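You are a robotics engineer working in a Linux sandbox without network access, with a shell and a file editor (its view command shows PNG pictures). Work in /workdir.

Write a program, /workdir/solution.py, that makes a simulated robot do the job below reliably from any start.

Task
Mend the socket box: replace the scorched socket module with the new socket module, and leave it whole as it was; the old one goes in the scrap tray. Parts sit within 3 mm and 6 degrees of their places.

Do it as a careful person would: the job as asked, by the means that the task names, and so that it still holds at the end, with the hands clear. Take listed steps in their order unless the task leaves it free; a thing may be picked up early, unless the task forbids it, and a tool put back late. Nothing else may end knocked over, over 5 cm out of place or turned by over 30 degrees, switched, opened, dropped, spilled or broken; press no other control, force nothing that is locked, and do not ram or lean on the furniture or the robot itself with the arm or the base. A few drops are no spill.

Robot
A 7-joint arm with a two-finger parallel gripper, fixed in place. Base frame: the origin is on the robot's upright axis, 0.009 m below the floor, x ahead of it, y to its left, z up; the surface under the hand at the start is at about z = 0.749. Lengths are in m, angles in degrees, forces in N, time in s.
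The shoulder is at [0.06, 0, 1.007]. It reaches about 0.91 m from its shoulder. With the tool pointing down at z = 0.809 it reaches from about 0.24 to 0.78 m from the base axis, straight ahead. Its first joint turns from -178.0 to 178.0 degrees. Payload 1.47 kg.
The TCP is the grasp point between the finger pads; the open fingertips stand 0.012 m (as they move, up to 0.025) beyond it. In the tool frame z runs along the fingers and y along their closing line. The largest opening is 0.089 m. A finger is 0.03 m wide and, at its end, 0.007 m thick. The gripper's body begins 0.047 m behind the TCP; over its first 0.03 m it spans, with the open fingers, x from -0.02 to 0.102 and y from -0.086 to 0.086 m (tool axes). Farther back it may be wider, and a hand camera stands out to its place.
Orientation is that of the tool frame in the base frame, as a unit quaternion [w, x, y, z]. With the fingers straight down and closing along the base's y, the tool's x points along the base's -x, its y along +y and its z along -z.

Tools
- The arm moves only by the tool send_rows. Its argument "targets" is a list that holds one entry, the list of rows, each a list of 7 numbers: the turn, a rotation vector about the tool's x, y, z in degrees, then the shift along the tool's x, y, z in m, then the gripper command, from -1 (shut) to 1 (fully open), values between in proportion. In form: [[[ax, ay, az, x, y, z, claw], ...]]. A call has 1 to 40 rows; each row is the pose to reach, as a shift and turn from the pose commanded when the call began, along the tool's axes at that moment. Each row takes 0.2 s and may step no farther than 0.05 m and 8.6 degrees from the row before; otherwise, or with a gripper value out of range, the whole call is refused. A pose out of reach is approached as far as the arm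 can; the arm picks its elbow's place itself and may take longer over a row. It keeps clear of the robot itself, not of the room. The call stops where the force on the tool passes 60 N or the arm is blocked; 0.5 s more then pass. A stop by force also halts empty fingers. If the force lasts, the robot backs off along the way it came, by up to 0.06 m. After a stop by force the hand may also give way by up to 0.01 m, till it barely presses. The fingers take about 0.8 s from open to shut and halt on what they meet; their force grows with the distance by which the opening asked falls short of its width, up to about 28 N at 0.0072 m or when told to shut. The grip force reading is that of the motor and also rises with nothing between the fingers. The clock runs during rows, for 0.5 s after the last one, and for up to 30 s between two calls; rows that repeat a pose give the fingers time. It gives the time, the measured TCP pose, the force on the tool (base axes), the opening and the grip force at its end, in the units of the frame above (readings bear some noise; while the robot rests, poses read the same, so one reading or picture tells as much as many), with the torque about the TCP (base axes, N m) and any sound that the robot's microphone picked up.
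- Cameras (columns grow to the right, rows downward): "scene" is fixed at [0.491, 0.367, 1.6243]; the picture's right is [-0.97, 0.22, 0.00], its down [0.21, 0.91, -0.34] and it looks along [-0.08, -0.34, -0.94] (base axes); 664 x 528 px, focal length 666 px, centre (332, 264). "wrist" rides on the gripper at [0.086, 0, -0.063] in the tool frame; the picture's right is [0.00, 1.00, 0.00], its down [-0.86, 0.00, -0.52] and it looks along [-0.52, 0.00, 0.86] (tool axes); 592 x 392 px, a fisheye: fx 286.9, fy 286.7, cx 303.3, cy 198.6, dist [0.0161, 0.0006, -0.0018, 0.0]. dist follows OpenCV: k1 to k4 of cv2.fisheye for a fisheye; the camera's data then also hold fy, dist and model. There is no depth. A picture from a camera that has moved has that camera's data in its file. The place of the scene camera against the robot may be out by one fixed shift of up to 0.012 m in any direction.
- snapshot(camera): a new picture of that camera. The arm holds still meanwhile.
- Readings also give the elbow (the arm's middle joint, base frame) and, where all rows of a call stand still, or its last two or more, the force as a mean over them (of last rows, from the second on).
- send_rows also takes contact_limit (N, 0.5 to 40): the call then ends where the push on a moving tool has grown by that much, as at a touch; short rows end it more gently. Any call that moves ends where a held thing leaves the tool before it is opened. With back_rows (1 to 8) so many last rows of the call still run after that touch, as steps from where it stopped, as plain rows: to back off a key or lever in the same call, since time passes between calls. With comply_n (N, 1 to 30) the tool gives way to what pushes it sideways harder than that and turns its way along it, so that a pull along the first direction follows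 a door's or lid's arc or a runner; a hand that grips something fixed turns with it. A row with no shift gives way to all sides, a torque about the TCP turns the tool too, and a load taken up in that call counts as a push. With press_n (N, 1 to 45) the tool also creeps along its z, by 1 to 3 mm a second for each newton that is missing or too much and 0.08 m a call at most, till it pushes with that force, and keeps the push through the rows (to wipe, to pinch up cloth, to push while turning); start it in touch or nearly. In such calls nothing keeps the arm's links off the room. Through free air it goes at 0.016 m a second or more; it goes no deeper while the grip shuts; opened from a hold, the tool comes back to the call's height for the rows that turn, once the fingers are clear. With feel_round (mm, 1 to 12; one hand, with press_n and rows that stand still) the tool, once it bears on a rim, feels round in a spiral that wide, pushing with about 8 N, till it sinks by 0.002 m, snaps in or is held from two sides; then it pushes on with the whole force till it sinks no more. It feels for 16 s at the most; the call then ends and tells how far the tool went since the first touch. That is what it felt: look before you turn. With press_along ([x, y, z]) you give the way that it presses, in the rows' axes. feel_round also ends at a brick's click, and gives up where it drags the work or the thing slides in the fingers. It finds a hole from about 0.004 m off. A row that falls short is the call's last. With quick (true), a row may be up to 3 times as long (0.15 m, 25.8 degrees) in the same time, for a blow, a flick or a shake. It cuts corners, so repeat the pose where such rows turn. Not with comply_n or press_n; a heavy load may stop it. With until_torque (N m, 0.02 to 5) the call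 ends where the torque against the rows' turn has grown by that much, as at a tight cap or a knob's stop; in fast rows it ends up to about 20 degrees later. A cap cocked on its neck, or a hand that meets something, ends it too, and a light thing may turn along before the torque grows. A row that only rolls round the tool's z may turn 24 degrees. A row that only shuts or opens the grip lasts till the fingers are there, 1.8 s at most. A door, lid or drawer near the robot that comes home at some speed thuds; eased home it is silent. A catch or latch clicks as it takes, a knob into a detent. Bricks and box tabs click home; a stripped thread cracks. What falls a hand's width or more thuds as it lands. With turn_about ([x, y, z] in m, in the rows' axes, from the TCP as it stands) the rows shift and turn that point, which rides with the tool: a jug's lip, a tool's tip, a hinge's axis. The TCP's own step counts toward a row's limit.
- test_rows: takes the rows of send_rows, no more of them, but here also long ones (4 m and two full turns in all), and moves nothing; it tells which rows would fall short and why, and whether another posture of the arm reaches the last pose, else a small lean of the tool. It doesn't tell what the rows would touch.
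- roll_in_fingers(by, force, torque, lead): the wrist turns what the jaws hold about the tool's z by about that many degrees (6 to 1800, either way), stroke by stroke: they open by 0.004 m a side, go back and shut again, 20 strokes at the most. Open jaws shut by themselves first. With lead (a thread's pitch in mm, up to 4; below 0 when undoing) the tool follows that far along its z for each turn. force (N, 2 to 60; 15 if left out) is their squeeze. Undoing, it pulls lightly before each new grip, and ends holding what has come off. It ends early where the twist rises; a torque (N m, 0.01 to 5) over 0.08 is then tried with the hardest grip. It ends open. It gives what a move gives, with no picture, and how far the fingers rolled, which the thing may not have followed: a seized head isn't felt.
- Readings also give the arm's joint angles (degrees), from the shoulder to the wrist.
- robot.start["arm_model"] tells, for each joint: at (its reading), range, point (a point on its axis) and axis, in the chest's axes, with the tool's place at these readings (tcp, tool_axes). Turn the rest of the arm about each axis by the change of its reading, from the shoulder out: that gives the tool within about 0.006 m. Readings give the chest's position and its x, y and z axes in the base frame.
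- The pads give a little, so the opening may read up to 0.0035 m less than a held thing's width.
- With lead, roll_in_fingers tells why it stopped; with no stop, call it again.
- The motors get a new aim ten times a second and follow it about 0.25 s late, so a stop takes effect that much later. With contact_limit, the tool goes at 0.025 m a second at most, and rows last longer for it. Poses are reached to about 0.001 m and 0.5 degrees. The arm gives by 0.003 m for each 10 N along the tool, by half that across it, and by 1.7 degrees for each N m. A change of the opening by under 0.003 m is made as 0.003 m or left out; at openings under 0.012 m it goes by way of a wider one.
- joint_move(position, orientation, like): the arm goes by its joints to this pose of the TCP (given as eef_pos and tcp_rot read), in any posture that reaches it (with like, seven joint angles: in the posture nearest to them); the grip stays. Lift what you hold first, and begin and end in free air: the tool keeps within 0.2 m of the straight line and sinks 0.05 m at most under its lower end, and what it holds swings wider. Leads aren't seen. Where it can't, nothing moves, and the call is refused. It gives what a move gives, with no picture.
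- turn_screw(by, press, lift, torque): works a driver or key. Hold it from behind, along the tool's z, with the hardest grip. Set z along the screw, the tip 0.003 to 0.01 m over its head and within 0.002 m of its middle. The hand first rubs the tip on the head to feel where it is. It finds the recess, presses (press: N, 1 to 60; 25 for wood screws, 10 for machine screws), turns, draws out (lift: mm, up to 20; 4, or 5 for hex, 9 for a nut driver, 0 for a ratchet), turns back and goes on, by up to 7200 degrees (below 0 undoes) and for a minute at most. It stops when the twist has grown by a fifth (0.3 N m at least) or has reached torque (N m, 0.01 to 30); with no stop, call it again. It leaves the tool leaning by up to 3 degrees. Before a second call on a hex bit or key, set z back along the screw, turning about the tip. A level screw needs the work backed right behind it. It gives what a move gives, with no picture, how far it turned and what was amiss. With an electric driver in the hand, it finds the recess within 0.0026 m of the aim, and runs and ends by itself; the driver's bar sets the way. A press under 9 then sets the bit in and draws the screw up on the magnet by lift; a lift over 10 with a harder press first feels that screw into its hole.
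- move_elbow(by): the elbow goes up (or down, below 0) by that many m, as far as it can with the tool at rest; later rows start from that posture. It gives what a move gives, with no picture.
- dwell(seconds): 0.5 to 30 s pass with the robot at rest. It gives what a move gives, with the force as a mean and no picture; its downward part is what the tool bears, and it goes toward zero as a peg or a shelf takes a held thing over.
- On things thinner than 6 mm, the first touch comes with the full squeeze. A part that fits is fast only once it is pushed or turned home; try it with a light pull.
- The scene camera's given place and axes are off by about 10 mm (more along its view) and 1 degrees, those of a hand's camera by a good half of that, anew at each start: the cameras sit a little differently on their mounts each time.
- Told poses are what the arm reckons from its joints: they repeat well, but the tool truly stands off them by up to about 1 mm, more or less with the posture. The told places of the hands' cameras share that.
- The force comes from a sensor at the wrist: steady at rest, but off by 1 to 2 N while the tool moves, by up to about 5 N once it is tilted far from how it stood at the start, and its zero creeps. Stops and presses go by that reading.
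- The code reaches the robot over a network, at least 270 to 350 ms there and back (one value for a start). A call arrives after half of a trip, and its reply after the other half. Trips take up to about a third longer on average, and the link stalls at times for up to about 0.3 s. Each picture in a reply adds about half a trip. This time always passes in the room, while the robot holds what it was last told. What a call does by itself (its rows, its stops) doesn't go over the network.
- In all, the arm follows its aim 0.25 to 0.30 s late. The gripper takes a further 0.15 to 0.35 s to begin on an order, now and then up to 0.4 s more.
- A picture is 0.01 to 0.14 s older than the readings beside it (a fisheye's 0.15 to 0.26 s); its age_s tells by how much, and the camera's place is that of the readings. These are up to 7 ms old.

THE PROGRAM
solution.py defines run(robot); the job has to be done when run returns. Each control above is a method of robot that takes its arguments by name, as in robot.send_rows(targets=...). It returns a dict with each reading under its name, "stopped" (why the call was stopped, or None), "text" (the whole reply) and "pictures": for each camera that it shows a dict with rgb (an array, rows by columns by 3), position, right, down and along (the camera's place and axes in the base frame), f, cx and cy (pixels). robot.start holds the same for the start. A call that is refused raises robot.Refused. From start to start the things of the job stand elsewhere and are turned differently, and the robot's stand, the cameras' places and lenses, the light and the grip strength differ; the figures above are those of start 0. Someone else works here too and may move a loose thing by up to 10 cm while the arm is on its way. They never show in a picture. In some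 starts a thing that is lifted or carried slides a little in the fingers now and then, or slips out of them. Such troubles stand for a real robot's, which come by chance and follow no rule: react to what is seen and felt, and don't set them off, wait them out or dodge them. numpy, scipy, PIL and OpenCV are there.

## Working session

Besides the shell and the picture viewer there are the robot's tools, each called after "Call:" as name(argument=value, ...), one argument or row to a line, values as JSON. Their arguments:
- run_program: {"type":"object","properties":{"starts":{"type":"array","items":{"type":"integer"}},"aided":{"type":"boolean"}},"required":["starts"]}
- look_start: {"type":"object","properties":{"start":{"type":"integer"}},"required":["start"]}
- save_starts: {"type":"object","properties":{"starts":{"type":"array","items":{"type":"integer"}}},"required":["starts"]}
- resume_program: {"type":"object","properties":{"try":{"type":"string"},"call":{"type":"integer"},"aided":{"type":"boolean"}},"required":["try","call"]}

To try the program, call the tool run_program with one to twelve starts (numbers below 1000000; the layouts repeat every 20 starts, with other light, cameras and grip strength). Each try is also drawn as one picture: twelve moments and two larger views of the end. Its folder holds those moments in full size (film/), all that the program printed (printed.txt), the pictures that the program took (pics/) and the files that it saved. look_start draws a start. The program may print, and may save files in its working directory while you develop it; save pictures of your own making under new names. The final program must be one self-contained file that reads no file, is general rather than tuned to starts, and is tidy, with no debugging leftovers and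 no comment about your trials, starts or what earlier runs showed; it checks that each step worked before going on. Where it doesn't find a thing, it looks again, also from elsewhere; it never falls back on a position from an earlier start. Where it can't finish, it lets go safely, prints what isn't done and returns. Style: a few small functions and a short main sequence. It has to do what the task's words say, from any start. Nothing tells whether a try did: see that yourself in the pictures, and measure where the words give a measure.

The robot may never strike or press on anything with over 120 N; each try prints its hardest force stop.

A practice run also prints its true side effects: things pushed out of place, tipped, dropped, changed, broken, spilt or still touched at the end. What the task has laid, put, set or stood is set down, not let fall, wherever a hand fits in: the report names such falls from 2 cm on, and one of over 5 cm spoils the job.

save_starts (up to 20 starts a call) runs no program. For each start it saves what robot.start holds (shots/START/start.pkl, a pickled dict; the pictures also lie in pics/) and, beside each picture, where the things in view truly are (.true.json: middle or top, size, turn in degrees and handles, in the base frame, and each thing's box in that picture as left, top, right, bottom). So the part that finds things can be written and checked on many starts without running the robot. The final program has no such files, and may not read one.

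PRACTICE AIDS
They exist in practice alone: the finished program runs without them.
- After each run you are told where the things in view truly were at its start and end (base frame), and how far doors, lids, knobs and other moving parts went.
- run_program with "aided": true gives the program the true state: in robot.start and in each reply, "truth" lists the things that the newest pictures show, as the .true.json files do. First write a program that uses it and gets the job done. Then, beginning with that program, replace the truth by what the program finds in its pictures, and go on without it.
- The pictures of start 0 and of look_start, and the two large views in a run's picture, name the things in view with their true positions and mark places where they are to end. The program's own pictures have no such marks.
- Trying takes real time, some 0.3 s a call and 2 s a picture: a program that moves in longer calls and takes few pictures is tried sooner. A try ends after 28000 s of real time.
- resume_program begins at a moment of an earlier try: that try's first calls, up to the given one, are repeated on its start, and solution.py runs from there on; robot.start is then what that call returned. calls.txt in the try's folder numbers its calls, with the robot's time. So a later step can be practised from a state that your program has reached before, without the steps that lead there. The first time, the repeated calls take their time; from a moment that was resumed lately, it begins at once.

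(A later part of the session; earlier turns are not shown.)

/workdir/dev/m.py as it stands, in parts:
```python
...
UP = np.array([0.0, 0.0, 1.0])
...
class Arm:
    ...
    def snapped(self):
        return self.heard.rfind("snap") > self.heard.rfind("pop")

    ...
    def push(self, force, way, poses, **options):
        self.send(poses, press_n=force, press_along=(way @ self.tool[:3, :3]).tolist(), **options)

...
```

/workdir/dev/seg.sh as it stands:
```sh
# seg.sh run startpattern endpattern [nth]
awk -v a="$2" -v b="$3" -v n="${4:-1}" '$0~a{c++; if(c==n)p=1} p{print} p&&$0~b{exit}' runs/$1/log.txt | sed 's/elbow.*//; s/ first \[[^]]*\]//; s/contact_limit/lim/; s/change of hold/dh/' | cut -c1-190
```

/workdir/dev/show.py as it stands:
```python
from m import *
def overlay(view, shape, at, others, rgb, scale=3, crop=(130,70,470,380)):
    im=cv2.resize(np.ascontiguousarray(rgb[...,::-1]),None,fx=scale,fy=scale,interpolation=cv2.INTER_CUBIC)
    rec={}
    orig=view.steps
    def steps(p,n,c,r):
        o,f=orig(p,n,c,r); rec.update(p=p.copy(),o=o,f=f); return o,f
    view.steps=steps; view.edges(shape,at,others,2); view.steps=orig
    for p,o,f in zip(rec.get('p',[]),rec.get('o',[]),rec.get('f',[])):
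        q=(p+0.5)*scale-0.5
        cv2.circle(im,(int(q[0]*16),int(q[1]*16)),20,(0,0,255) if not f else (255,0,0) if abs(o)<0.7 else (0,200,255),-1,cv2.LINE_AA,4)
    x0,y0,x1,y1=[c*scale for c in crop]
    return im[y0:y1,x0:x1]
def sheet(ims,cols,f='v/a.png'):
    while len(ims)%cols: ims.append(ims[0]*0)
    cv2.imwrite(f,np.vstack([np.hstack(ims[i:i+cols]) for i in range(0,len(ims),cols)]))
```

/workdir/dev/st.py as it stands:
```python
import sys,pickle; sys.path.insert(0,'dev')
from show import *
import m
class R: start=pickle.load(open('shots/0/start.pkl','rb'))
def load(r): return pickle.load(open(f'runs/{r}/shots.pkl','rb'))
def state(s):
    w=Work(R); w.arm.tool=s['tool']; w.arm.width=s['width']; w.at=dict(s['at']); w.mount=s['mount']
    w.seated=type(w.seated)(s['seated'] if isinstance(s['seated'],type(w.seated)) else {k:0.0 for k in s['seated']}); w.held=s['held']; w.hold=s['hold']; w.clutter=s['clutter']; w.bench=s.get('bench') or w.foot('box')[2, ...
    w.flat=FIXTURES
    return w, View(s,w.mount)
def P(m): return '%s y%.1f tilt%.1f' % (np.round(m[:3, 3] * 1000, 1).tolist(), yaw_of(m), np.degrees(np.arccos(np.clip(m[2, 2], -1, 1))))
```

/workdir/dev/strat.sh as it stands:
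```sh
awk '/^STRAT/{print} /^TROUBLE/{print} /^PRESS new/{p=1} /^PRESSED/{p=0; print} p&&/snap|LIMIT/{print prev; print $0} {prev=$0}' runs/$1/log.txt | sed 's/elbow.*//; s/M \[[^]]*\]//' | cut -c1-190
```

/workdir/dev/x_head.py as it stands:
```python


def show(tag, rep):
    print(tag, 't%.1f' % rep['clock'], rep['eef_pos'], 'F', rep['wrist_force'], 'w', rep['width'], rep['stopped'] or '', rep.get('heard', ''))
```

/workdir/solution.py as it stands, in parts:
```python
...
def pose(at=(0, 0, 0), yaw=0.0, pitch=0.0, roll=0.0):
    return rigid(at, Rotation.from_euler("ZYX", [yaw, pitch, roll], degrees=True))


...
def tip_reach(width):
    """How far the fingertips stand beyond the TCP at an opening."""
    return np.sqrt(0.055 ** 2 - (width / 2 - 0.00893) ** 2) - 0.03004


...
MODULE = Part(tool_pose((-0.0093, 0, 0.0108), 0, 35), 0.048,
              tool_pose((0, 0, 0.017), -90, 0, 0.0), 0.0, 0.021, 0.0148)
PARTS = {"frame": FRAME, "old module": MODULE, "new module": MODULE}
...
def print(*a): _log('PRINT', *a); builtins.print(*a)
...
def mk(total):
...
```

```bash
cd /workdir && sh dev/strat.sh 028_start1 | grep -v "press_n\|PRESSED"
```

```text
STRAT lim46
  #168 t258 {'contact_limit': 22.6} [0.4902, 0.4916, 0.8625] F [-5.6, -6.5, 33.8]  w 0.0 g 22.0   
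  #169 t260 {'contact_limit': 12.200000000000003} [0.4919, 0.4933, 0.8586] F [-0.1, -0.7, 1.8]  w 0.0 g 20.6 stopped in row 4: touch [('heard', 'snap')] 
STRAT lim53
  #223 t335 {'contact_limit': 30.3} [0.4913, 0.4923, 0.8583] F [0.1, -1.6, 27.6]  w 0.0 g 22.0  [('heard', 'snap')] 
STRAT lim46
  #275 t409 {'contact_limit': 23.4} [0.4896, 0.4913, 0.8622] F [-5.3, -6.4, 33.1]  w 0.0 g 21.8   
  #276 t411 {'contact_limit': 12.899999999999999} [0.4903, 0.4927, 0.8585] F [-0.5, -1.3, 2.0]  w 0.0 g 20.7 stopped in row 6: touch [('heard', 'snap')] 
STRAT lim53
  #328 t485 {'contact_limit': 30.2} [0.4897, 0.4916, 0.8621] F [-6.7, -7.5, 34.4]  w 0.0 g 21.7   
  #329 t487 {'contact_limit': 18.6} [0.491, 0.4935, 0.8588] F [-0.8, -1.2, 2.9]  w 0.0 g 22.5 stopped in row 8: touch [('heard', 'snap')] 
STRAT lim46
  #381 t565 {'contact_limit': 24.0} [0.4897, 0.4924, 0.8584] F [-2.6, -3.9, 28.8]  w 0.0 g 22.2  [('heard', 'snap')] 
STRAT lim53
  #433 t640 {'contact_limit': 29.5} [0.4896, 0.4923, 0.862] F [-5.8, -5.9, 34.0]  w 0.0 g 22.0   
  #434 t641 {'contact_limit': 19.0} [0.4901, 0.4934, 0.8584] F [0.1, -0.5, 0.9]  w 0.0 g 22.1 stopped in row 5: LIMIT at 104 N (the readings are from after the stop [('heard', 'snap')] 
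STRAT lim46
  #487 t718 {'contact_limit': 23.6} [0.4887, 0.4935, 0.8623] F [-4.6, -6.5, 33.6]  w 0.0 g 21.4   
  #488 t720 {'contact_limit': 12.399999999999999} [0.4892, 0.4948, 0.8587] F [-0.7, -1.0, 1.9]  w 0.0 g 15.0 stopped in row 5: LIMIT at 82 N (the readings are from after the stop) [('heard',
STRAT lim53
  #540 t795 {'contact_limit': 30.7} [0.4897, 0.4936, 0.8585] F [-0.9, -1.5, 26.8]  w 0.0 g 21.7  [('heard', 'snap')] 
STRAT lim46
  #592 t870 {'contact_limit': 24.0} [0.4888, 0.4924, 0.8619] F [-4.6, -6.2, 33.3]  w 0.0 g 22.2   
  #593 t871 {'contact_limit': 12.700000000000003} [0.4898, 0.4941, 0.8588] F [0.6, -0.2, 1.8]  w 0.0 g 22.1 stopped in row 5: touch [('heard', 'snap')] 
STRAT lim53
  #647 t947 {'contact_limit': 30.1} [0.489, 0.4934, 0.8586] F [0.1, -0.2, 1.0]  w 0.0 g 22.2 stopped in row 8: LIMIT at 62 N (the readings are from after the stop) [('heard', 'snap')] 
STRAT lim46
  #703 t1030 {'contact_limit': 23.3} [0.4899, 0.4931, 0.8584] F [-2.7, -3.5, 28.5]  w 0.0 g 22.1  [('heard', 'snap')] 
STRAT lim53
  #757 t1107 {'contact_limit': 29.8} [0.4903, 0.4946, 0.8583] F [0.2, 0.6, 26.1]  w 0.0 g 22.2  [('heard', 'snap')] 
  #810 t1185 {'contact_limit': 31.0} [0.4892, 0.4949, 0.8585] F [-1.5, -2.4, 28.1]  w 0.0 g 22.0  [('heard', 'snap')] 
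```

```bash
cd /workdir && cat >> solution.py <<'E'
LEAN = pose((0, 0, 0.017), HEAD := 180, 180 + 35) @ pose((-0.015, 0, -tip_reach(0.0)))
if (LEAN @ [0.015, 0, tip_reach(0.0), 1])[2] > (LEAN @ [-0.015, 0, tip_reach(0.0), 1])[2]:
    LEAN = LEAN @ pose((0.03, 0, 0))
PARTS["new module"] = MODULE._replace(press=LEAN)
STRATS = [mk(46), mk(53)] * 8
E
```

```text
(no output)
```

Call:
run_program(
  starts=[1],
  aided=true,
)

```text
start 1: the program crashed; ended at 255 s after 162 calls; force stops 0; side effects: mod new is still touched; picture: runs/029_start1/film.png
truly, at the start (base frame, m): switch module middle [0.47, 0.509, 0.819], turned -47.0 degrees; new socket module middle [0.443, 0.276, 0.755], turned 12.0 degrees; lamp module middle [0.507, 0.471, 0.819], turned -47.0 degrees; cover frame middle [0.489, 0.49, 0.824], turned -47.0 degrees; scorched socket module middle [0.489, 0.49, 0.819], turned -47.0 degrees; mod scrap top [0.343, 0.645, 0.747], turned -47.0 degrees; socket block middle [0.489, 0.49, 0.78], turned -47.0 degrees; scrap tray middle [0.343, 0.645, 0.755], turned -47.0 degrees; rubber damper middle [0.625, 0.279, 0.748], turned 133.0 degrees
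truly, at the end (base frame, m): switch module middle [0.471, 0.507, 0.819], turned -47.0 degrees; new socket module middle [0.489, 0.489, 0.823], turned -47.0 degrees; lamp module middle [0.507, 0.469, 0.819], turned -47.0 degrees; cover frame middle [0.246, 0.508, 0.75], turned -47.0 degrees; socket block middle [0.489, 0.488, 0.78], turned -47.0 degrees; scrap tray middle [0.343, 0.645, 0.755], turned -47.0 degrees; rubber damper middle [0.669, 0.32, 0.748], turned 133.0 degrees; rubber damper middle [0.625, 0.279, 0.748], turned 133.0 degrees; rubber damper middle [0.703, 0.284, 0.748], turned 133.0 degrees; rubber damper middle [0.659, 0.243, 0.748], turned 133.0 degrees; square fan middle [0.763, 0.199, 0.755], turned -44.0 degrees
Traceback (most recent call last):
  File "solution.py", line 1044, in run
    _run(_Rec(robot))
    ~~~~^^^^^^^^^^^^^
  File "solution.py", line 1086, in _run
    press(work, "new module")
    ~~~~~^^^^^^^^^^^^^^^^^^^^
  File "solution.py", line 1019, in g
    r = f(*a, **k)
  File "solution.py", line 927, in press
    arm.push_home(part.entered)
    ~~~~~~~~~~~~~^^^^^^^^^^^^^^
  File "solution.py", line 1099, in strat
    self.send([raised(self.aim, -0.001 * k) for k in (1, 2, 3, 4, 5, 6, 7, 8, 9)], contact_limit=total - self.force[2])
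    ~~~~~~~~~^^^^^^^^^^^^^^^^^^^^^^^^^^^^^^^^^^^^^^^^^^^^^^^^^^^^^^^^^^^^^^^^^^^^^^^^^^^^^^^^^^^^^^^^^^^^^^^^^^^^^^^^^^
  File "solution.py", line 426, in send
    reply = self.robot.send_rows(targets=self.rows(poses), **options)
  File "solution.py", line 1002, in f
    rep = getattr(s.r, n)(**k); w = _W[0]
Refused: 42.3 is not a number from 0.5 to 40
```

```bash
cd /workdir && sh dev/strat.sh 029_start1 | grep "snap\|TROUBLE\|LIMIT"
```

```text
(no output)
```

```bash
cd /workdir && sh dev/seg.sh 029_start1 "^PRESS new" "^Trace"
```

```text
PRESS new module
  #154 t240  [0.4881, 0.4894, 0.9024] F [0.0, -0.1, 0.1] M [0.02, 0.04, 0.0] w 0.0 g 21.1   
  #155 shot 15
LOCATE box True best 0.69 of 1 [489.5, 488.3, 817.1] y-46.5 tilt0.1
  #156 t242 {'lim': 4.0} [0.488, 0.4892, 0.891] F [0.0, -0.1, 0.1] M [0.02, 0.03, -0.01] w 0.0 g 20.8   
    feel False [-0.41, -0.07, 0.41]
  #157 t245 {'lim': 4.0} [0.4884, 0.4898, 0.8736] F [-0.1, -0.5, 1.2] M [0.05, 0.02, 0.02] w 0.0 g 20.7 stopped in row 9: touch  
    feel True [-0.01, 0.53, 14.01]
  #158 t247 {'press_n': 10} [0.4888, 0.4899, 0.8725] F [-1.3, -1.4, 9.5] M [-0.05, 0.06, 0.01] w 0.0 g 21.1   
  #159 t249 {'press_n': 24} [0.4881, 0.4914, 0.867] F [-1.6, -0.6, 21.7] M [-0.06, 0.14, -0.01] w 0.0 g 21.0   
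  #160 t252 {'lim': 24.3} [0.4885, 0.491, 0.8664] F [-5.6, -5.7, 33.2] M [-0.24, 0.22, 0.0] w 0.0 g 22.2   
  #161 t254 {'lim': 12.799999999999997} [0.4885, 0.4921, 0.8673] F [-0.6, -0.7, 3.7] M [-0.04, 0.11, -0.04] w 0.0 g 20.4 stopped in row 9: touch  
Traceback (most recent call last):
```

```bash
cd /workdir && cat dev/m.py dev/debug.py dev/x_cycle.py > solution.py; cat >> solution.py <<'E'
def strat_fine(self, depth):
    for force in (10, 24, 30, 33, 36, 39, 42, 45):
        self.push(force, -UP, [self.aim] * 6, comply_n=2)
        if self.snapped(): break
    self.push(1, -UP, [self.aim] * 6, comply_n=2)
STRATS = [strat_fine] * 20
E
```

```text
(no output)
```

Call:
run_program(
  starts=[0,2,9,11],
  aided=true,
)

```text
start 0: the program ran to its end; ended at 1835 s after 1282 calls; force stops 9, the hardest at 80 N; side effects: none; picture: runs/030_start0/film.png
truly, at the start (base frame, m): switch module middle [0.568, 0.113, 0.825], turned -84.0 degrees; new socket module middle [0.455, -0.028, 0.762], turned 104.0 degrees; lamp module middle [0.573, 0.061, 0.825], turned -84.0 degrees; cover frame middle [0.571, 0.087, 0.831], turned -84.0 degrees; scorched socket module middle [0.571, 0.087, 0.825], turned -84.0 degrees; mod scrap top [0.55, 0.299, 0.753], turned -84.0 degrees; socket block middle [0.571, 0.087, 0.786], turned -84.0 degrees; rubber damper middle [0.55, -0.163, 0.754], turned 96.0 degrees; scrap tray middle [0.55, 0.299, 0.762], turned -84.0 degrees
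truly, at the end (base frame, m): switch module middle [0.564, 0.108, 0.825], turned -85.0 degrees; new socket module middle [0.566, 0.081, 0.825], turned -85.0 degrees; lamp module middle [0.569, 0.055, 0.825], turned -85.0 degrees; cover frame middle [0.389, 0.25, 0.757], turned -84.0 degrees; scorched socket module middle [0.55, 0.299, 0.768], turned -85.0 degrees; mod scrap top [0.551, 0.299, 0.753], turned -84.0 degrees; socket block middle [0.566, 0.081, 0.786], turned -85.0 degrees; scrap tray middle [0.551, 0.299, 0.762], turned -84.0 degrees; rubber damper middle [0.609, -0.157, 0.754], turned 96.0 degrees; rubber damper middle [0.55, -0.163, 0.754], turned 96.0 degrees; rubber damper middle [0.614, -0.207, 0.754], turned 96.0 degrees; rubber damper middle [0.555, -0.213, 0.754], turned 96.0 degrees; square fan middle [0.609, -0.311, 0.762], turned -81.0 degrees
Setback: a part slipped in the fingers.
Setback: the new module is not where it was.

start 2: the program ran to its end; ended at 1772 s after 1214 calls; force stops 6, the hardest at 94 N; side effects: none; picture: runs/030_start2/film.png
truly, at the start (base frame, m): switch module middle [0.521, -0.073, 0.813], turned -90.0 degrees; new socket module middle [0.637, -0.259, 0.75], turned 69.0 degrees; lamp module middle [0.521, -0.126, 0.813], turned -90.0 degrees; cover frame middle [0.521, -0.1, 0.819], turned -90.0 degrees; scorched socket module middle [0.521, -0.1, 0.813], turned -90.0 degrees; mod scrap top [0.521, 0.113, 0.741], turned -90.0 degrees; socket block middle [0.521, -0.1, 0.774], turned -90.0 degrees; rubber damper middle [0.476, -0.347, 0.742], turned 90.0 degrees; rubber damper middle [0.536, -0.347, 0.742], turned 90.0 degrees; rubber damper middle [0.476, -0.397, 0.742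], turned 90.0 degrees; scrap tray middle [0.521, 0.113, 0.75], turned -90.0 degrees; rubber damper middle [0.536, -0.397, 0.742], turned 90.0 degrees; square fan middle [0.521, -0.5, 0.75], turned -87.0 degrees
truly, at the end (base frame, m): switch module middle [0.517, -0.078, 0.813], turned -88.0 degrees; new socket module middle [0.517, -0.105, 0.813], turned -88.0 degrees; lamp module middle [0.518, -0.131, 0.813], turned -88.0 degrees; cover frame middle [0.355, 0.12, 0.745], turned -90.0 degrees; scorched socket module middle [0.521, 0.113, 0.756], turned -90.0 degrees; mod scrap top [0.521, 0.114, 0.741], turned -90.0 degrees; socket block middle [0.518, -0.105, 0.774], turned -88.0 degrees; scrap tray middle [0.521, 0.114, 0.75], turned -90.0 degrees; rubber damper middle [0.536, -0.347, 0.742], turned 90.0 degrees; rubber damper middle [0.476, -0.347, 0.742], turned 90.0 degrees; rubber damper middle [0.536, -0.397, 0.742], turned 90.0 degrees; rubber damper middle [0.476, -0.397, 0.742], turned 90.0 degrees; square fan middle [0.521, -0.5, 0.75], turned -87.0 degrees

start 9: the program ran to its end; ended at 1858 s after 1317 calls; force stops 5, the hardest at 75 N; side effects: none; picture: runs/030_start9/film.png
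truly, at the start (base frame, m): switch module middle [0.587, -0.096, 0.819], turned -94.0 degrees; new socket module middle [0.747, -0.275, 0.755], turned 160.0 degrees; lamp module middle [0.583, -0.149, 0.819], turned -94.0 degrees; cover frame middle [0.585, -0.123, 0.824], turned -94.0 degrees; scorched socket module middle [0.585, -0.123, 0.819], turned -94.0 degrees; mod scrap top [0.601, 0.09, 0.747], turned -94.0 degrees; socket block middle [0.585, -0.123, 0.78], turned -94.0 degrees; scrap tray middle [0.601, 0.09, 0.755], turned -94.0 degrees; rubber damper middle [0.522, -0.366, 0.748], turned 86.0 degrees
truly, at the end (base frame, m): switch module middle [0.564, -0.09, 0.819], turned -93.0 degrees; new socket module middle [0.562, -0.116, 0.819], turned -93.0 degrees; lamp module middle [0.561, -0.142, 0.819], turned -93.0 degrees; cover frame middle [0.425, -0.052, 0.75], turned -94.0 degrees; scorched socket module middle [0.601, 0.09, 0.762], turned -94.0 degrees; mod scrap top [0.601, 0.09, 0.747], turned -94.0 degrees; socket block middle [0.562, -0.116, 0.78], turned -93.0 degrees; scrap tray middle [0.601, 0.09, 0.755], turned -94.0 degrees; rubber damper middle [0.522, -0.366, 0.748], turned 86.0 degrees; rubber damper middle [0.582, -0.37, 0.748], turned 86.0 degrees; rubber damper middle [0.519, -0.416, 0.748], turned 86.0 degrees; rubber damper middle [0.579, -0.42, 0.748], turned 86.0 degrees; square fan middle [0.556, -0.522, 0.755], turned -91.0 degrees
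Setback: the new module is not where it was.
Setback: the new module is not where it was.

start 11: the program ran to its end; ended at 1845 s after 1356 calls; force stops 5, the hardest at 76 N; side effects: none; picture: runs/030_start11/film.png
truly, at the start (base frame, m): switch module middle [0.542, 0.423, 0.822], turned -54.0 degrees; new socket module middle [0.503, 0.282, 0.758], turned -90.0 degrees; lamp module middle [0.573, 0.38, 0.822], turned -54.0 degrees; cover frame middle [0.558, 0.402, 0.827], turned -54.0 degrees; scorched socket module middle [0.558, 0.402, 0.822], turned -54.0 degrees; mod scrap top [0.432, 0.574, 0.75], turned -54.0 degrees; socket block middle [0.558, 0.402, 0.783], turned -54.0 degrees; scrap tray middle [0.432, 0.574, 0.758], turned -54.0 degrees
truly, at the end (base frame, m): switch module middle [0.516, 0.394, 0.822], turned -53.0 degrees; new socket module middle [0.531, 0.373, 0.821], turned -53.0 degrees; lamp module middle [0.547, 0.352, 0.822], turned -53.0 degrees; cover frame middle [0.319, 0.452, 0.753], turned -54.0 degrees; scorched socket module middle [0.432, 0.573, 0.765], turned -55.0 degrees; mod scrap top [0.433, 0.575, 0.75], turned -54.0 degrees; socket block middle [0.531, 0.373, 0.783], turned -53.0 degrees; scrap tray middle [0.433, 0.575, 0.758], turned -54.0 degrees; rubber damper middle [0.666, 0.176, 0.751], turned 126.0 degrees; rubber damper middle [0.715, 0.211, 0.751], turned 126.0 degrees; rubber damper middle [0.696, 0.135, 0.751], turned 126.0 degrees; rubber damper middle [0.744, 0.17, 0.751], turned 126.0 degrees; square fan middle [0.793, 0.078, 0.758], turned -51.0 degrees
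```

```bash
cd /workdir && for s in 0 2 9 11; do echo "start $s"; sh dev/strat.sh 030_start$s | grep "snap\|TROUBLE\|LIMIT" | sed -E "s/.*'press_n': ([0-9]+)\}.*LIMIT at ([0-9]+).*/\1:\2/; s/.*'press_n': ([0-9]+)\}.*/\1/" | tr '\n' ' '; echo; done
```

```text
start 0
33 33 39 36 39 39 36:60 39 39:66 36:80 39:64 39 33:60 39:73 39 39 33:60 36:60 42 36 39:63 
start 2
39 39 36 39:74 39 39 36:94 39 36 33:64 33 36:71 36:81 39 36 36 39 36 39 39 36:80 
start 9
36 36 36 36 36:66 36:60 36:75 36:66 TROUBLE the new module does not go in 36 36 36 33 33 36:61 33 
start 11
36:66 36 36 36 TROUBLE the new module does not go in 36:76 36:60 36 36:60 36 36 36 36 36:72 36 
```

```bash
cd /workdir && for s in 9 11; do echo start $s; grep "^LOCATE box\|^STRAT\|TROUBLE\|^PRESSED\|^SEAT" runs/030_start$s/log.txt | awk '/^LOCATE/{last=$0; n++} /^STRAT|TROUBLE/{sub(/.*\] \[/,"[",last); print NR, n, last, seat, pr, $1; n=0} /^SEAT/{seat=$4} /^PRESSED/{pr=$5}'; done
```

```text
start 9
13 11 [584.7, -121.2, 816.0] y-93.5 tilt0.1 11.1  STRAT
20 4 [583.7, -121.0, 816.4] y-93.6 tilt0.2 0.2 12.4 STRAT
27 4 [582.8, -121.2, 816.3] y-93.6 tilt0.1 0.4 12.2 STRAT
34 4 [582.5, -121.0, 817.1] y-93.6 tilt0.3 0.0 12.1 STRAT
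41 4 [581.9, -121.2, 816.9] y-93.5 tilt0.3 5.8 11.5 STRAT
48 4 [581.6, -120.2, 816.7] y-93.6 tilt0.4 9.1 11.7 STRAT
55 4 [582.0, -120.1, 816.6] y-93.3 tilt0.1 9.2 -0.0 STRAT
62 4 [580.8, -119.1, 816.5] y-93.4 tilt0.1 10.4 -0.2 STRAT
69 4 [578.2, -118.7, 816.6] y-93.5 tilt0.1 9.0 0.1 STRAT
76 4 [577.9, -118.0, 816.7] y-93.3 tilt0.0 9.6 0.3 STRAT
83 4 [577.8, -117.9, 816.4] y-93.5 tilt0.1 9.6 0.3 STRAT
90 4 [578.3, -117.7, 816.4] y-93.2 tilt0.0 9.7 0.5 STRAT
97 4 [579.6, -118.1, 816.3] y-93.1 tilt0.1 10.3 0.7 STRAT
104 4 [579.5, -118.0, 816.3] y-93.2 tilt0.1 10.3 0.2 STRAT
122 16 [574.6, -117.4, 816.4] y-93.2 tilt0.2 10.3 8.7 TROUBLE
126 2 [574.4, -117.3, 816.6] y-93.0 tilt0.1 9.2 8.7 STRAT
133 4 [569.6, -116.1, 816.5] y-92.7 tilt0.2 9.8 0.7 STRAT
140 4 [569.6, -115.7, 816.6] y-92.6 tilt0.2 9.1 0.7 STRAT
147 4 [566.4, -115.1, 816.5] y-92.6 tilt0.3 9.1 0.3 STRAT
154 4 [566.1, -114.9, 816.5] y-92.6 tilt0.2 9.1 0.3 STRAT
161 4 [564.7, -115.2, 816.5] y-92.8 tilt0.1 9.2 0.3 STRAT
start 11
12 10 [557.1, 401.5, 819.8] y-54.2 tilt0.1 9.4  STRAT
19 4 [557.5, 401.3, 820.0] y-54.0 tilt0.1 9.5 0.1 STRAT
26 4 [557.5, 401.1, 819.7] y-54.1 tilt0.3 8.3 15.0 STRAT
33 4 [557.3, 400.9, 819.6] y-54.0 tilt0.2 11.5 9.2 STRAT
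42 6 [557.5, 401.3, 819.4] y-54.0 tilt0.1 14.3 16.2 STRAT
51 6 [557.5, 401.3, 819.6] y-54.0 tilt0.1 14.4 16.2 STRAT
60 6 [557.5, 401.0, 819.5] y-53.9 tilt0.3 9.2 15.9 STRAT
67 4 [557.1, 401.2, 820.1] y-54.1 tilt0.2 9.7 13.5 STRAT
74 4 [555.1, 399.2, 820.1] y-54.1 tilt0.2 9.7 1.0 STRAT
81 4 [552.9, 397.1, 820.2] y-54.0 tilt0.1 9.6 0.0 STRAT
88 4 [549.8, 394.7, 820.1] y-53.9 tilt0.1 9.5 0.2 STRAT
106 16 [551.5, 393.2, 820.0] y-53.6 tilt0.2 9.5 14.9 TROUBLE
110 2 [551.3, 393.3, 820.2] y-53.8 tilt0.1 9.1 14.9 STRAT
117 4 [551.5, 392.8, 819.8] y-53.6 tilt0.2 9.2 0.4 STRAT
124 4 [551.0, 392.4, 819.9] y-53.7 tilt0.1 9.2 0.5 STRAT
131 4 [548.2, 390.0, 820.1] y-53.6 tilt0.2 9.0 0.6 STRAT
138 4 [546.9, 388.5, 819.9] y-53.6 tilt0.2 9.5 0.9 STRAT
145 4 [544.4, 385.0, 820.0] y-53.6 tilt0.1 9.8 0.9 STRAT
152 4 [540.7, 382.5, 819.5] y-54.0 tilt0.2 9.5 0.2 STRAT
159 4 [537.1, 379.3, 819.5] y-53.5 tilt0.0 9.9 1.2 STRAT
166 4 [533.4, 375.7, 819.9] y-53.1 tilt0.2 10.1 0.6 STRAT
```

```bash
cd /workdir && sh dev/seg.sh 030_start9 "^INSERT new" "^PRESSED" 1;  sh dev/seg.sh 030_start9 "^INSERT new" "^PRESSED" 2 | grep -v "press_n"; sh dev/seg.sh 030_start9 "^INSERT new" "^PRESSED" 6| grep -v "press_n"
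```

```text
INSERT new module
  #167 t258  [0.4124, -0.2083, 0.9071] F [-0.7, -0.3, -0.7] M [0.01, -0.09, 0.06] w 0.048 g 27.3   
  #169 t260  [0.5861, -0.1165, 0.9063] F [-0.5, -0.3, -0.8] M [0.01, -0.08, 0.07] w 0.048 g 27.9   
  #171 t261  [0.5864, -0.1174, 0.887] F [-0.6, -0.5, -0.9] M [0.02, -0.1, 0.07] w 0.048 g 27.3   
  #172 shot 16
LOCATE box True best 0.84 of 5 [584.5, -121.2, 815.9] y-93.5 tilt0.1
SIGHT new module in box [-0.32, 0.79, 40.32] [-0.15, -0.01, 0.16] | dh [-0.29, 0.05, -0.27] [-0.08, 0.14, 0.08]
  #173 t264 {'lim': 4.0} [0.5845, -0.1178, 0.8689] F [-0.4, -0.3, -0.7] M [0.02, -0.06, 0.05] w 0.048 g 27.7   
    feel False [-0.42, -0.19, -0.59]
  #174 shot 17
LOCATE box True best 0.67 of 3 [585.0, -121.1, 816.5] y-93.5 tilt0.1
SIGHT new module in box [0.42, -0.91, 22.59] [-0.2, 0.26, 0.09] | dh [-0.3, 0.04, -0.12] [-0.08, 0.47, 0.04]
  #175 t266 {'lim': 4.0} [0.5854, -0.1182, 0.8684] F [-0.5, -0.4, -0.7] M [0.02, -0.07, 0.06] w 0.048 g 27.5   
    feel False [0.05, -0.72, 0.47]
  #176 t268 {'lim': 4.0} [0.5852, -0.1181, 0.8623] F [-0.7, 0.0, 0.1] M [0.03, -0.06, 0.06] w 0.048 g 26.7 stopped in row 4: touch  
    feel True [-0.16, -0.63, 17.37]
  #177 t269 {'lim': 4.0} [0.5858, -0.1174, 0.8701] F [-0.7, -0.4, -0.6] M [0.04, -0.1, 0.07] w 0.048 g 27.9   
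    feel False [-0.08, 0.12, 0.17]
  #178 shot 18
LOCATE box True best 0.70 of 3 [584.7, -121.2, 816.0] y-93.5 tilt0.1
SIGHT new module in box [0.14, 0.61, 23.57] [0.16, -0.16, 0.1] | dh [-0.27, 0.05, -0.2] [-0.08, 0.26, 0.04]
  #179 t271 {'lim': 4.0} [0.5855, -0.1176, 0.8675] F [-0.4, -0.6, -0.8] M [0.04, -0.06, 0.05] w 0.048 g 27.3   
    feel False [-0.01, -0.01, 0.02]
  #180 t273 {'lim': 4.0} [0.5859, -0.1173, 0.8576] F [-1.0, -0.3, -0.2] M [0.06, -0.09, 0.07] w 0.048 g 27.4 stopped in row 6: touch  
    feel True [0.43, 0.28, 13.12]
  #181 t274  [0.586, -0.1174, 0.8577] F [-0.7, -0.5, -0.4] M [0.05, -0.1, 0.07] w 0.062 g 0.1   
  #183 t276  [0.5853, -0.117, 0.8974] F [-1.0, -0.5, -0.4] M [0.05, -0.13, 0.08] w 0.062 g 0.0   
SEAT new module 11.1 poppop
STRAT strat_fine
PRESS new module
  #185 t278  [0.5856, -0.1168, 0.9174] F [-0.6, -0.4, -0.4] M [0.03, -0.09, 0.05] w 0.0 g 22.4   
  #187 t280  [0.5856, -0.1172, 0.9178] F [-0.2, -0.6, 0.0] M [0.1, -0.04, 0.0] w 0.0 g 22.2   
  #189 t284  [0.5842, -0.1214, 0.9177] F [0.0, -0.3, 0.0] M [0.05, 0.0, 0.0] w 0.0 g 22.2   
  #191 t285  [0.5844, -0.1215, 0.8976] F [0.1, -0.2, 0.0] M [0.04, 0.01, 0.0] w 0.0 g 22.4   
  #192 shot 19
LOCATE box True best 0.56 of 5 [584.6, -120.8, 815.8] y-93.5 tilt0.1
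  #193 t289 {'lim': 4.0} [0.585, -0.1205, 0.8846] F [-0.4, -0.1, 0.1] M [0.02, -0.06, 0.01] w 0.0 g 22.6   
    feel False [0.24, 0.36, -0.43]
  #194 t291 {'lim': 4.0} [0.5849, -0.121, 0.8702] F [-0.7, -0.2, 0.8] M [0.07, -0.05, 0.01] w 0.0 g 22.3 stopped in row 7: touch  
    feel True [0.14, -0.14, 16.17]
  #195 t293 {'press_n': 10} [0.5848, -0.1209, 0.8701] F [-0.3, -0.2, 8.6] M [0.07, 0.09, 0.02] w 0.0 g 22.5   
  #196 t295 {'press_n': 24} [0.5849, -0.1207, 0.8699] F [0.6, 0.3, 21.0] M [-0.01, -0.04, -0.13] w 0.0 g 21.8   
  #197 t297 {'press_n': 30} [0.585, -0.1202, 0.8698] F [-0.4, -0.1, 29.3] M [-0.06, 0.12, 0.0] w 0.0 g 22.0   
  #198 t299 {'press_n': 33} [0.5852, -0.1199, 0.8697] F [-0.8, 0.4, 33.2] M [-0.08, 0.0, -0.02] w 0.0 g 22.3   
  #199 t302 {'press_n': 36} [0.5853, -0.1198, 0.8695] F [0.1, -0.5, 34.3] M [-0.09, 0.0, 0.01] w 0.0 g 21.6   
  #200 t304 {'press_n': 39} [0.5851, -0.1192, 0.8691] F [1.0, 0.1, 38.0] M [-0.11, 0.08, 0.18] w 0.0 g 21.9   
  #201 t306 {'press_n': 42} [0.5852, -0.1189, 0.869] F [0.1, -0.2, 42.2] M [-0.17, 0.09, 0.01] w 0.0 g 21.7   
  #202 t308 {'press_n': 45} [0.5854, -0.1182, 0.8688] F [0.8, -0.8, 44.7] M [-0.2, 0.0, 0.18] w 0.0 g 22.0   
  #203 t310 {'press_n': 1} [0.5784, -0.1167, 0.8694] F [-0.7, 0.5, 2.9] M [0.11, -0.09, 0.01] w 0.0 g 22.1   
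  #205 t311  [0.5832, -0.1204, 0.8941] F [-0.3, -0.1, -0.2] M [0.03, -0.04, 0.0] w 0.0 g 22.2   
PRESSED new module None 12.4
INSERT new module
  #224 t336  [0.5843, -0.1177, 0.9055] F [-0.7, -0.5, -0.5] M [0.06, -0.09, 0.06] w 0.048 g 27.5   
  #226 t337  [0.5848, -0.1174, 0.9067] F [-0.9, -0.5, -0.5] M [0.06, -0.12, 0.08] w 0.048 g 27.8   
  #228 t339  [0.5848, -0.1175, 0.8867] F [-0.7, -0.4, -0.3] M [0.06, -0.1, 0.06] w 0.048 g 27.2   
  #229 shot 21
LOCATE box True best 0.59 of 7 [583.7, -121.0, 816.0] y-93.6 tilt0.1
SIGHT new module in box [0.09, 0.14, 40.05] [-0.15, -0.15, 0.12] | dh [-0.0, 0.0, 0.0] [0.0, 0.0, -0.0]
  #230 t342 {'lim': 4.0} [0.584, -0.1172, 0.8686] F [-0.6, -0.6, -0.4] M [0.08, -0.08, 0.07] w 0.048 g 27.5   
    feel False [-0.04, 0.22, -0.31]
  #231 shot 22
LOCATE box True best 0.55 of 7 [583.7, -121.0, 816.4] y-93.6 tilt0.2
SIGHT new module in box [-0.24, -0.31, 22.31] [-0.12, -0.28, 0.07] | dh [-0.0, 0.0, 0.0] [0.0, 0.0, -0.0]
  #232 t345 {'lim': 4.0} [0.5837, -0.1172, 0.8676] F [-0.6, -0.7, -0.7] M [0.07, -0.09, 0.07] w 0.048 g 28.2   
    feel False [-0.34, 0.37, 0.26]
  #233 t348 {'lim': 4.0} [0.5841, -0.1175, 0.8466] F [-0.3, -0.2, -0.2] M [0.03, -0.07, 0.06] w 0.048 g 27.3 stopped in row 8: touch  
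    feel True [0.19, 0.17, 2.16]
  #234 t349  [0.5841, -0.1175, 0.8466] F [-0.5, -0.3, -0.4] M [0.03, -0.06, 0.06] w 0.062 g 0.0   
  #236 t351  [0.5836, -0.1173, 0.8862] F [-0.8, -0.4, -0.3] M [0.03, -0.11, 0.07] w 0.062 g 0.0   
SEAT new module 0.2 
STRAT strat_fine
PRESS new module
  #238 t353  [0.5834, -0.1174, 0.8979] F [-0.8, -0.7, -0.4] M [0.06, -0.11, 0.07] w 0.0 g 21.6   
  #240 t355  [0.5845, -0.1176, 0.8981] F [0.6, -0.7, -0.1] M [0.1, 0.07, 0.01] w 0.0 g 22.0   
  #242 t359  [0.5835, -0.1215, 0.8976] F [-0.2, -0.6, -0.2] M [0.1, -0.03, 0.0] w 0.0 g 22.4   
  #243 shot 23
LOCATE box True best 0.50 of 5 [583.9, -120.2, 815.7] y-93.6 tilt0.0
  #244 t362 {'lim': 4.0} [0.5843, -0.1206, 0.8844] F [-0.4, -0.7, 0.1] M [0.12, -0.06, 0.01] w 0.0 g 21.8   
    feel False [0.44, -0.35, -0.57]
  #245 t365 {'lim': 4.0} [0.584, -0.1199, 0.8697] F [-0.6, -0.4, 0.9] M [0.09, -0.04, -0.01] w 0.0 g 21.8 stopped in row 8: touch  
    feel True [0.14, 0.35, 15.73]
  #256 t384  [0.5821, -0.1202, 0.8938] F [-0.4, -0.9, -0.5] M [0.15, -0.06, -0.01] w 0.0 g 22.1   
PRESSED new module None 12.2
INSERT new module
  #427 t630  [0.5811, -0.1248, 0.9054] F [0.1, -0.5, -0.3] M [0.08, 0.06, -0.01] w 0.048 g 27.3   
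  #429 t632  [0.5815, -0.1235, 0.9068] F [0.5, -0.5, 0.2] M [0.05, 0.1, 0.02] w 0.048 g 28.1   
  #431 t633  [0.5811, -0.1236, 0.8855] F [0.5, -0.8, 0.4] M [0.06, 0.1, 0.03] w 0.048 g 27.8   
  #432 shot 37
LOCATE box True best 0.73 of 3 [581.4, -120.3, 817.0] y-93.6 tilt0.3
SIGHT new module in box [-0.64, -0.34, 48.39] [0.06, -6.59, -0.03] | dh [-0.73, -0.4, 8.67] [-0.01, -6.9, 0.2]
  #433 t636 {'lim': 4.0} [0.5816, -0.1272, 0.8596] F [0.4, -0.6, 0.3] M [0.05, 0.09, 0.03] w 0.048 g 28.3   
    feel False [0.48, -0.76, 0.16]
  #434 shot 38
LOCATE box True best 0.64 of 3 [581.6, -120.2, 816.7] y-93.6 tilt0.4
SIGHT new module in box [1.03, 0.17, 22.12] [-0.2, -0.37, -0.04] | dh [-0.07, -0.41, 7.62] [-0.04, -7.16, 0.17]
  #435 t638 {'lim': 4.0} [0.5811, -0.1258, 0.8581] F [0.4, -0.5, 0.3] M [0.04, 0.09, 0.03] w 0.048 g 27.8   
    feel False [-0.21, 0.23, -0.03]
  #436 t640 {'lim': 4.0} [0.5817, -0.125, 0.8462] F [0.0, -0.1, 2.4] M [0.02, 0.09, 0.02] w 0.048 g 27.7 stopped in row 7: touch  
    feel True [0.38, 1.17, 11.07]
  #437 t642  [0.5812, -0.1258, 0.8461] F [0.2, -0.5, 0.4] M [0.04, 0.06, 0.01] w 0.062 g 0.1   
  #439 t644  [0.5806, -0.1269, 0.8865] F [0.4, -0.5, 0.5] M [0.03, 0.09, 0.03] w 0.062 g 0.1   
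SEAT new module 9.1 
STRAT strat_fine
PRESS new module
  #441 t646  [0.5805, -0.1273, 0.9174] F [0.4, -0.4, 0.3] M [0.03, 0.08, 0.03] w 0.0 g 10.7   
  #443 t648  [0.5808, -0.1281, 0.9181] F [-0.2, -0.4, 0.0] M [0.05, -0.01, 0.0] w 0.0 g 22.9   
  #445 t652  [0.5819, -0.1198, 0.9176] F [-0.1, -0.5, 0.2] M [0.06, -0.02, 0.01] w 0.0 g 22.6   
  #447 t653  [0.5814, -0.1195, 0.9178] F [0.0, -0.3, 0.4] M [0.05, 0.01, 0.0] w 0.0 g 22.5   
  #449 t654  [0.5818, -0.1205, 0.8984] F [0.1, -0.3, 0.7] M [0.03, 0.01, 0.0] w 0.0 g 23.0   
  #450 shot 39
LOCATE box True best 0.50 of 5 [581.4, -120.0, 816.2] y-93.4 tilt0.2
  #451 t658 {'lim': 4.0} [0.5815, -0.1202, 0.8854] F [-0.1, -0.4, 0.5] M [0.06, -0.01, 0.0] w 0.0 g 22.7   
    feel False [0.02, -0.11, -0.0]
  #452 t660 {'lim': 4.0} [0.5822, -0.1201, 0.8687] F [0.6, -0.6, 2.3] M [0.02, -0.02, -0.01] w 0.0 g 22.7 stopped in row 9: touch  
    feel True [0.85, -0.11, 14.3]
  #460 t674  [0.5812, -0.1203, 0.8976] F [-0.3, -0.2, 0.3] M [0.04, -0.02, 0.0] w 0.0 g 23.2   
PRESSED new module None -0.0
```

```bash
cd /workdir && cat dev/m.py dev/x_head.py > solution.py; cat >> solution.py <<'E'
def run(robot):
    show('start', robot.start)
    robot.snapshot(camera="wrist")
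    rep = robot.send_rows(targets=[[[0,0,0,0,0,0,-1]] * 4], press_n=10, feel_round=3)
    show('round', rep); print(rep['text'])
    robot.snapshot(camera="wrist")
    for f in (16, 24, 1):
        show(f, robot.send_rows(targets=[[[0,0,0,0,0,0,-1]] * 6], press_n=f, comply_n=2))
E
grep -n "^PRESS new" -A 9 runs/030_start11/log.txt | grep "touch" | cut -c1-110 | head -14;  grep -n "^PRESS new" -A 9 runs/030_start9/log.txt | grep "touch" | cut -c1-110 | head -5
```

```text
194-  #194 t291 {'contact_limit': 4.0} [0.5849, -0.121, 0.8702] F [-0.7, -0.2, 0.8] M [0.07, -0.05, 0.01] w 0.
249-  #245 t365 {'contact_limit': 4.0} [0.584, -0.1199, 0.8697] F [-0.6, -0.4, 0.9] M [0.09, -0.04, -0.01] w 0
302-  #293 t435 {'contact_limit': 4.0} [0.5831, -0.1206, 0.87] F [-0.8, -0.5, 0.7] M [0.1, -0.03, 0.0] w 0.0 g
357-  #344 t512 {'contact_limit': 4.0} [0.5832, -0.1203, 0.8699] F [-0.9, -0.6, 0.8] M [0.13, -0.07, 0.0] w 0.
412-  #396 t586 {'contact_limit': 4.0} [0.5827, -0.1219, 0.8702] F [-0.8, -0.2, 0.9] M [0.06, -0.02, 0.0] w 0.
```

Call:
resume_program(
  try="030_start9",
  call=194,
  aided=true,
)

```text
start 9: the program ran to its end; ended at 316 s after 6 calls; force stops 0; side effects: mod new is still touched; picture: runs/031_start9/film.png
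truly, at the start (base frame, m): switch module middle [0.587, -0.096, 0.819], turned -94.0 degrees; new socket module middle [0.747, -0.275, 0.755], turned 160.0 degrees; lamp module middle [0.583, -0.149, 0.819], turned -94.0 degrees; cover frame middle [0.585, -0.123, 0.824], turned -94.0 degrees; scorched socket module middle [0.585, -0.123, 0.819], turned -94.0 degrees; mod scrap top [0.601, 0.09, 0.747], turned -94.0 degrees; socket block middle [0.585, -0.123, 0.78], turned -94.0 degrees; scrap tray middle [0.601, 0.09, 0.755], turned -94.0 degrees; rubber damper middle [0.522, -0.366, 0.748], turned 86.0 degrees
truly, at the end (base frame, m): switch module middle [0.587, -0.096, 0.819], turned -94.0 degrees; new socket module middle [0.585, -0.123, 0.823], turned -94.0 degrees; lamp module middle [0.584, -0.149, 0.819], turned -94.0 degrees; cover frame middle [0.425, -0.052, 0.75], turned -94.0 degrees; scorched socket module middle [0.601, 0.09, 0.762], turned -94.0 degrees; mod scrap top [0.601, 0.09, 0.747], turned -94.0 degrees; socket block middle [0.585, -0.123, 0.78], turned -94.0 degrees; scrap tray middle [0.601, 0.09, 0.755], turned -94.0 degrees; rubber damper middle [0.582, -0.37, 0.748], turned 86.0 degrees; rubber damper middle [0.522, -0.366, 0.748], turned 86.0 degrees; rubber damper middle [0.579, -0.42, 0.748], turned 86.0 degrees; rubber damper middle [0.519, -0.416, 0.748], turned 86.0 degrees; square fan middle [0.556, -0.522, 0.755], turned -91.0 degrees
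start t291.1 [0.5851, -0.1211, 0.87] F [-0.7, -0.2, 0.8] w 0.0 stopped in row 7: the force on the tool changed by as much as was asked; the commanded pose now lies on the row's line, as far along as the tool got 
round t309.0 [0.5799, -0.1265, 0.8665] F [-1.1, 0.5, 7.4] w 0.0  
clock: 309.0
eef_pos: [0.5799, -0.1265, 0.8665]
tcp_rot: [0.004, 0.999, -0.034, 0.001]
wrist_force: [-1.1, 0.5, 7.4]
mean force: [-0.78, -0.37, 7.84]
moment: [0.13, -0.01, 0.02]
width: 0.0
grip_force: 22.3
joint angles: [-22.7, 18.9, 9.9, 110.2, -4.6, 51.1, -6.6]
elbow: [0.1959, -0.0468, 1.2669]
joints allow a turn about the tool's z of: [190.0, -200.0]
the tool went since the first touch: [-0.0053, -0.0055, -0.0035]
chest position: [-0.0003, 0.0, 1.0072]
chest axes: [[1.0, 0.0, 0.0002], [0.0, 1.0, -0.0001], [-0.0002, 0.0001, 1.0]]
16 t311.5 [0.5796, -0.1277, 0.8656] F [-1.9, -1.0, 15.6] w 0.0  
24 t313.6 [0.5789, -0.1274, 0.8617] F [-1.2, -0.7, 22.0] w 0.0  
1 t315.6 [0.5755, -0.1266, 0.8622] F [0.8, -1.5, 2.3] w 0.0
```

```bash
cd /workdir && cat dev/pick.py; sed -n 12,60p dev/st.py; grep -n "def " dev/show.py; python3 dev/pick.py 2 1.6 030_start9:18,19,38,39; sh dev/seg.sh 030_start11 "^INSERT new" "^PRESSED" 2 | grep -v "press_n" | grep "lim\|^[A-Z]\|feel"; 
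```

```text
import sys,pickle,cv2,numpy as np
# pick.py cols scale run:idx ...
cols,sc=int(sys.argv[1]),float(sys.argv[2]); ims=[]
for a in sys.argv[3:]:
    r,ii=a.split(':'); S=pickle.load(open(f'runs/{r}/shots.pkl','rb'))
    for i in ii.split(','):
        im=cv2.resize(np.ascontiguousarray(S[int(i)]['rgb'][...,::-1]),(int(592*sc),int(392*sc)),interpolation=cv2.INTER_CUBIC)
        cv2.putText(im,f'{r}:{i}',(5,18),0,0.6,(0,255,255),1); ims.append(im)
while len(ims)%cols: ims.append(ims[0]*0)
cv2.imwrite('v/a.png',np.vstack([np.hstack(ims[i:i+cols]) for i in range(0,len(ims),cols)]))
2:def overlay(view, shape, at, others, rgb, scale=3, crop=(130,70,470,380)):
6:    def steps(p,n,c,r):
14:def sheet(ims,cols,f='v/a.png'):
INSERT new module
LOCATE box True best 0.73 of 3 [557.6, 401.4, 819.8] y-54.0 tilt0.2
SIGHT new module in box [-1.2, -0.71, 38.92] [-0.39, 0.46, -0.35] | dh [-0.5, 0.13, -1.18] [0.05, 0.29, -0.03]
  #230 t334 {'lim': 4.0} [0.555, 0.4046, 0.8729] F [0.0, -1.0, 1.0] M [0.23, 0.06, 0.06] w 0.0481 g 27.7   
    feel False [-0.06, 0.13, -0.07]
LOCATE box True best 0.65 of 3 [557.5, 401.3, 820.0] y-54.0 tilt0.1
SIGHT new module in box [-0.14, -0.45, 23.16] [-0.19, -0.12, -0.31] | dh [-0.47, 0.13, -1.15] [0.04, 0.2, -0.0]
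  #232 t336 {'lim': 4.0} [0.5549, 0.4046, 0.871] F [-0.3, -1.1, 0.9] M [0.23, 0.01, 0.08] w 0.0481 g 28.0   
    feel False [-0.09, 0.25, -0.07]
  #233 t338 {'lim': 4.0} [0.5549, 0.4048, 0.8596] F [0.0, -1.1, 2.5] M [0.25, 0.03, 0.08] w 0.0481 g 27.5 stopped in row 6: touch  
    feel True [-0.13, 0.47, 11.53]
SEAT new module 9.5 snappop
STRAT strat_fine
PRESS new module
LOCATE box True best 0.51 of 4 [557.4, 401.1, 819.4] y-54.2 tilt0.1
  #248 t355 {'lim': 4.0} [0.557, 0.4009, 0.8881] F [0.3, -0.2, 0.1] M [0.03, 0.04, 0.01] w 0.0 g 22.2   
    feel False [-0.34, -0.28, -0.5]
  #249 t358 {'lim': 4.0} [0.5572, 0.4009, 0.8756] F [0.0, -0.4, 0.9] M [0.02, 0.08, 0.01] w 0.0 g 22.2 stopped in row 7: touch  
    feel True [-0.24, -0.26, 18.0]
PRESSED new module None 15.0
```

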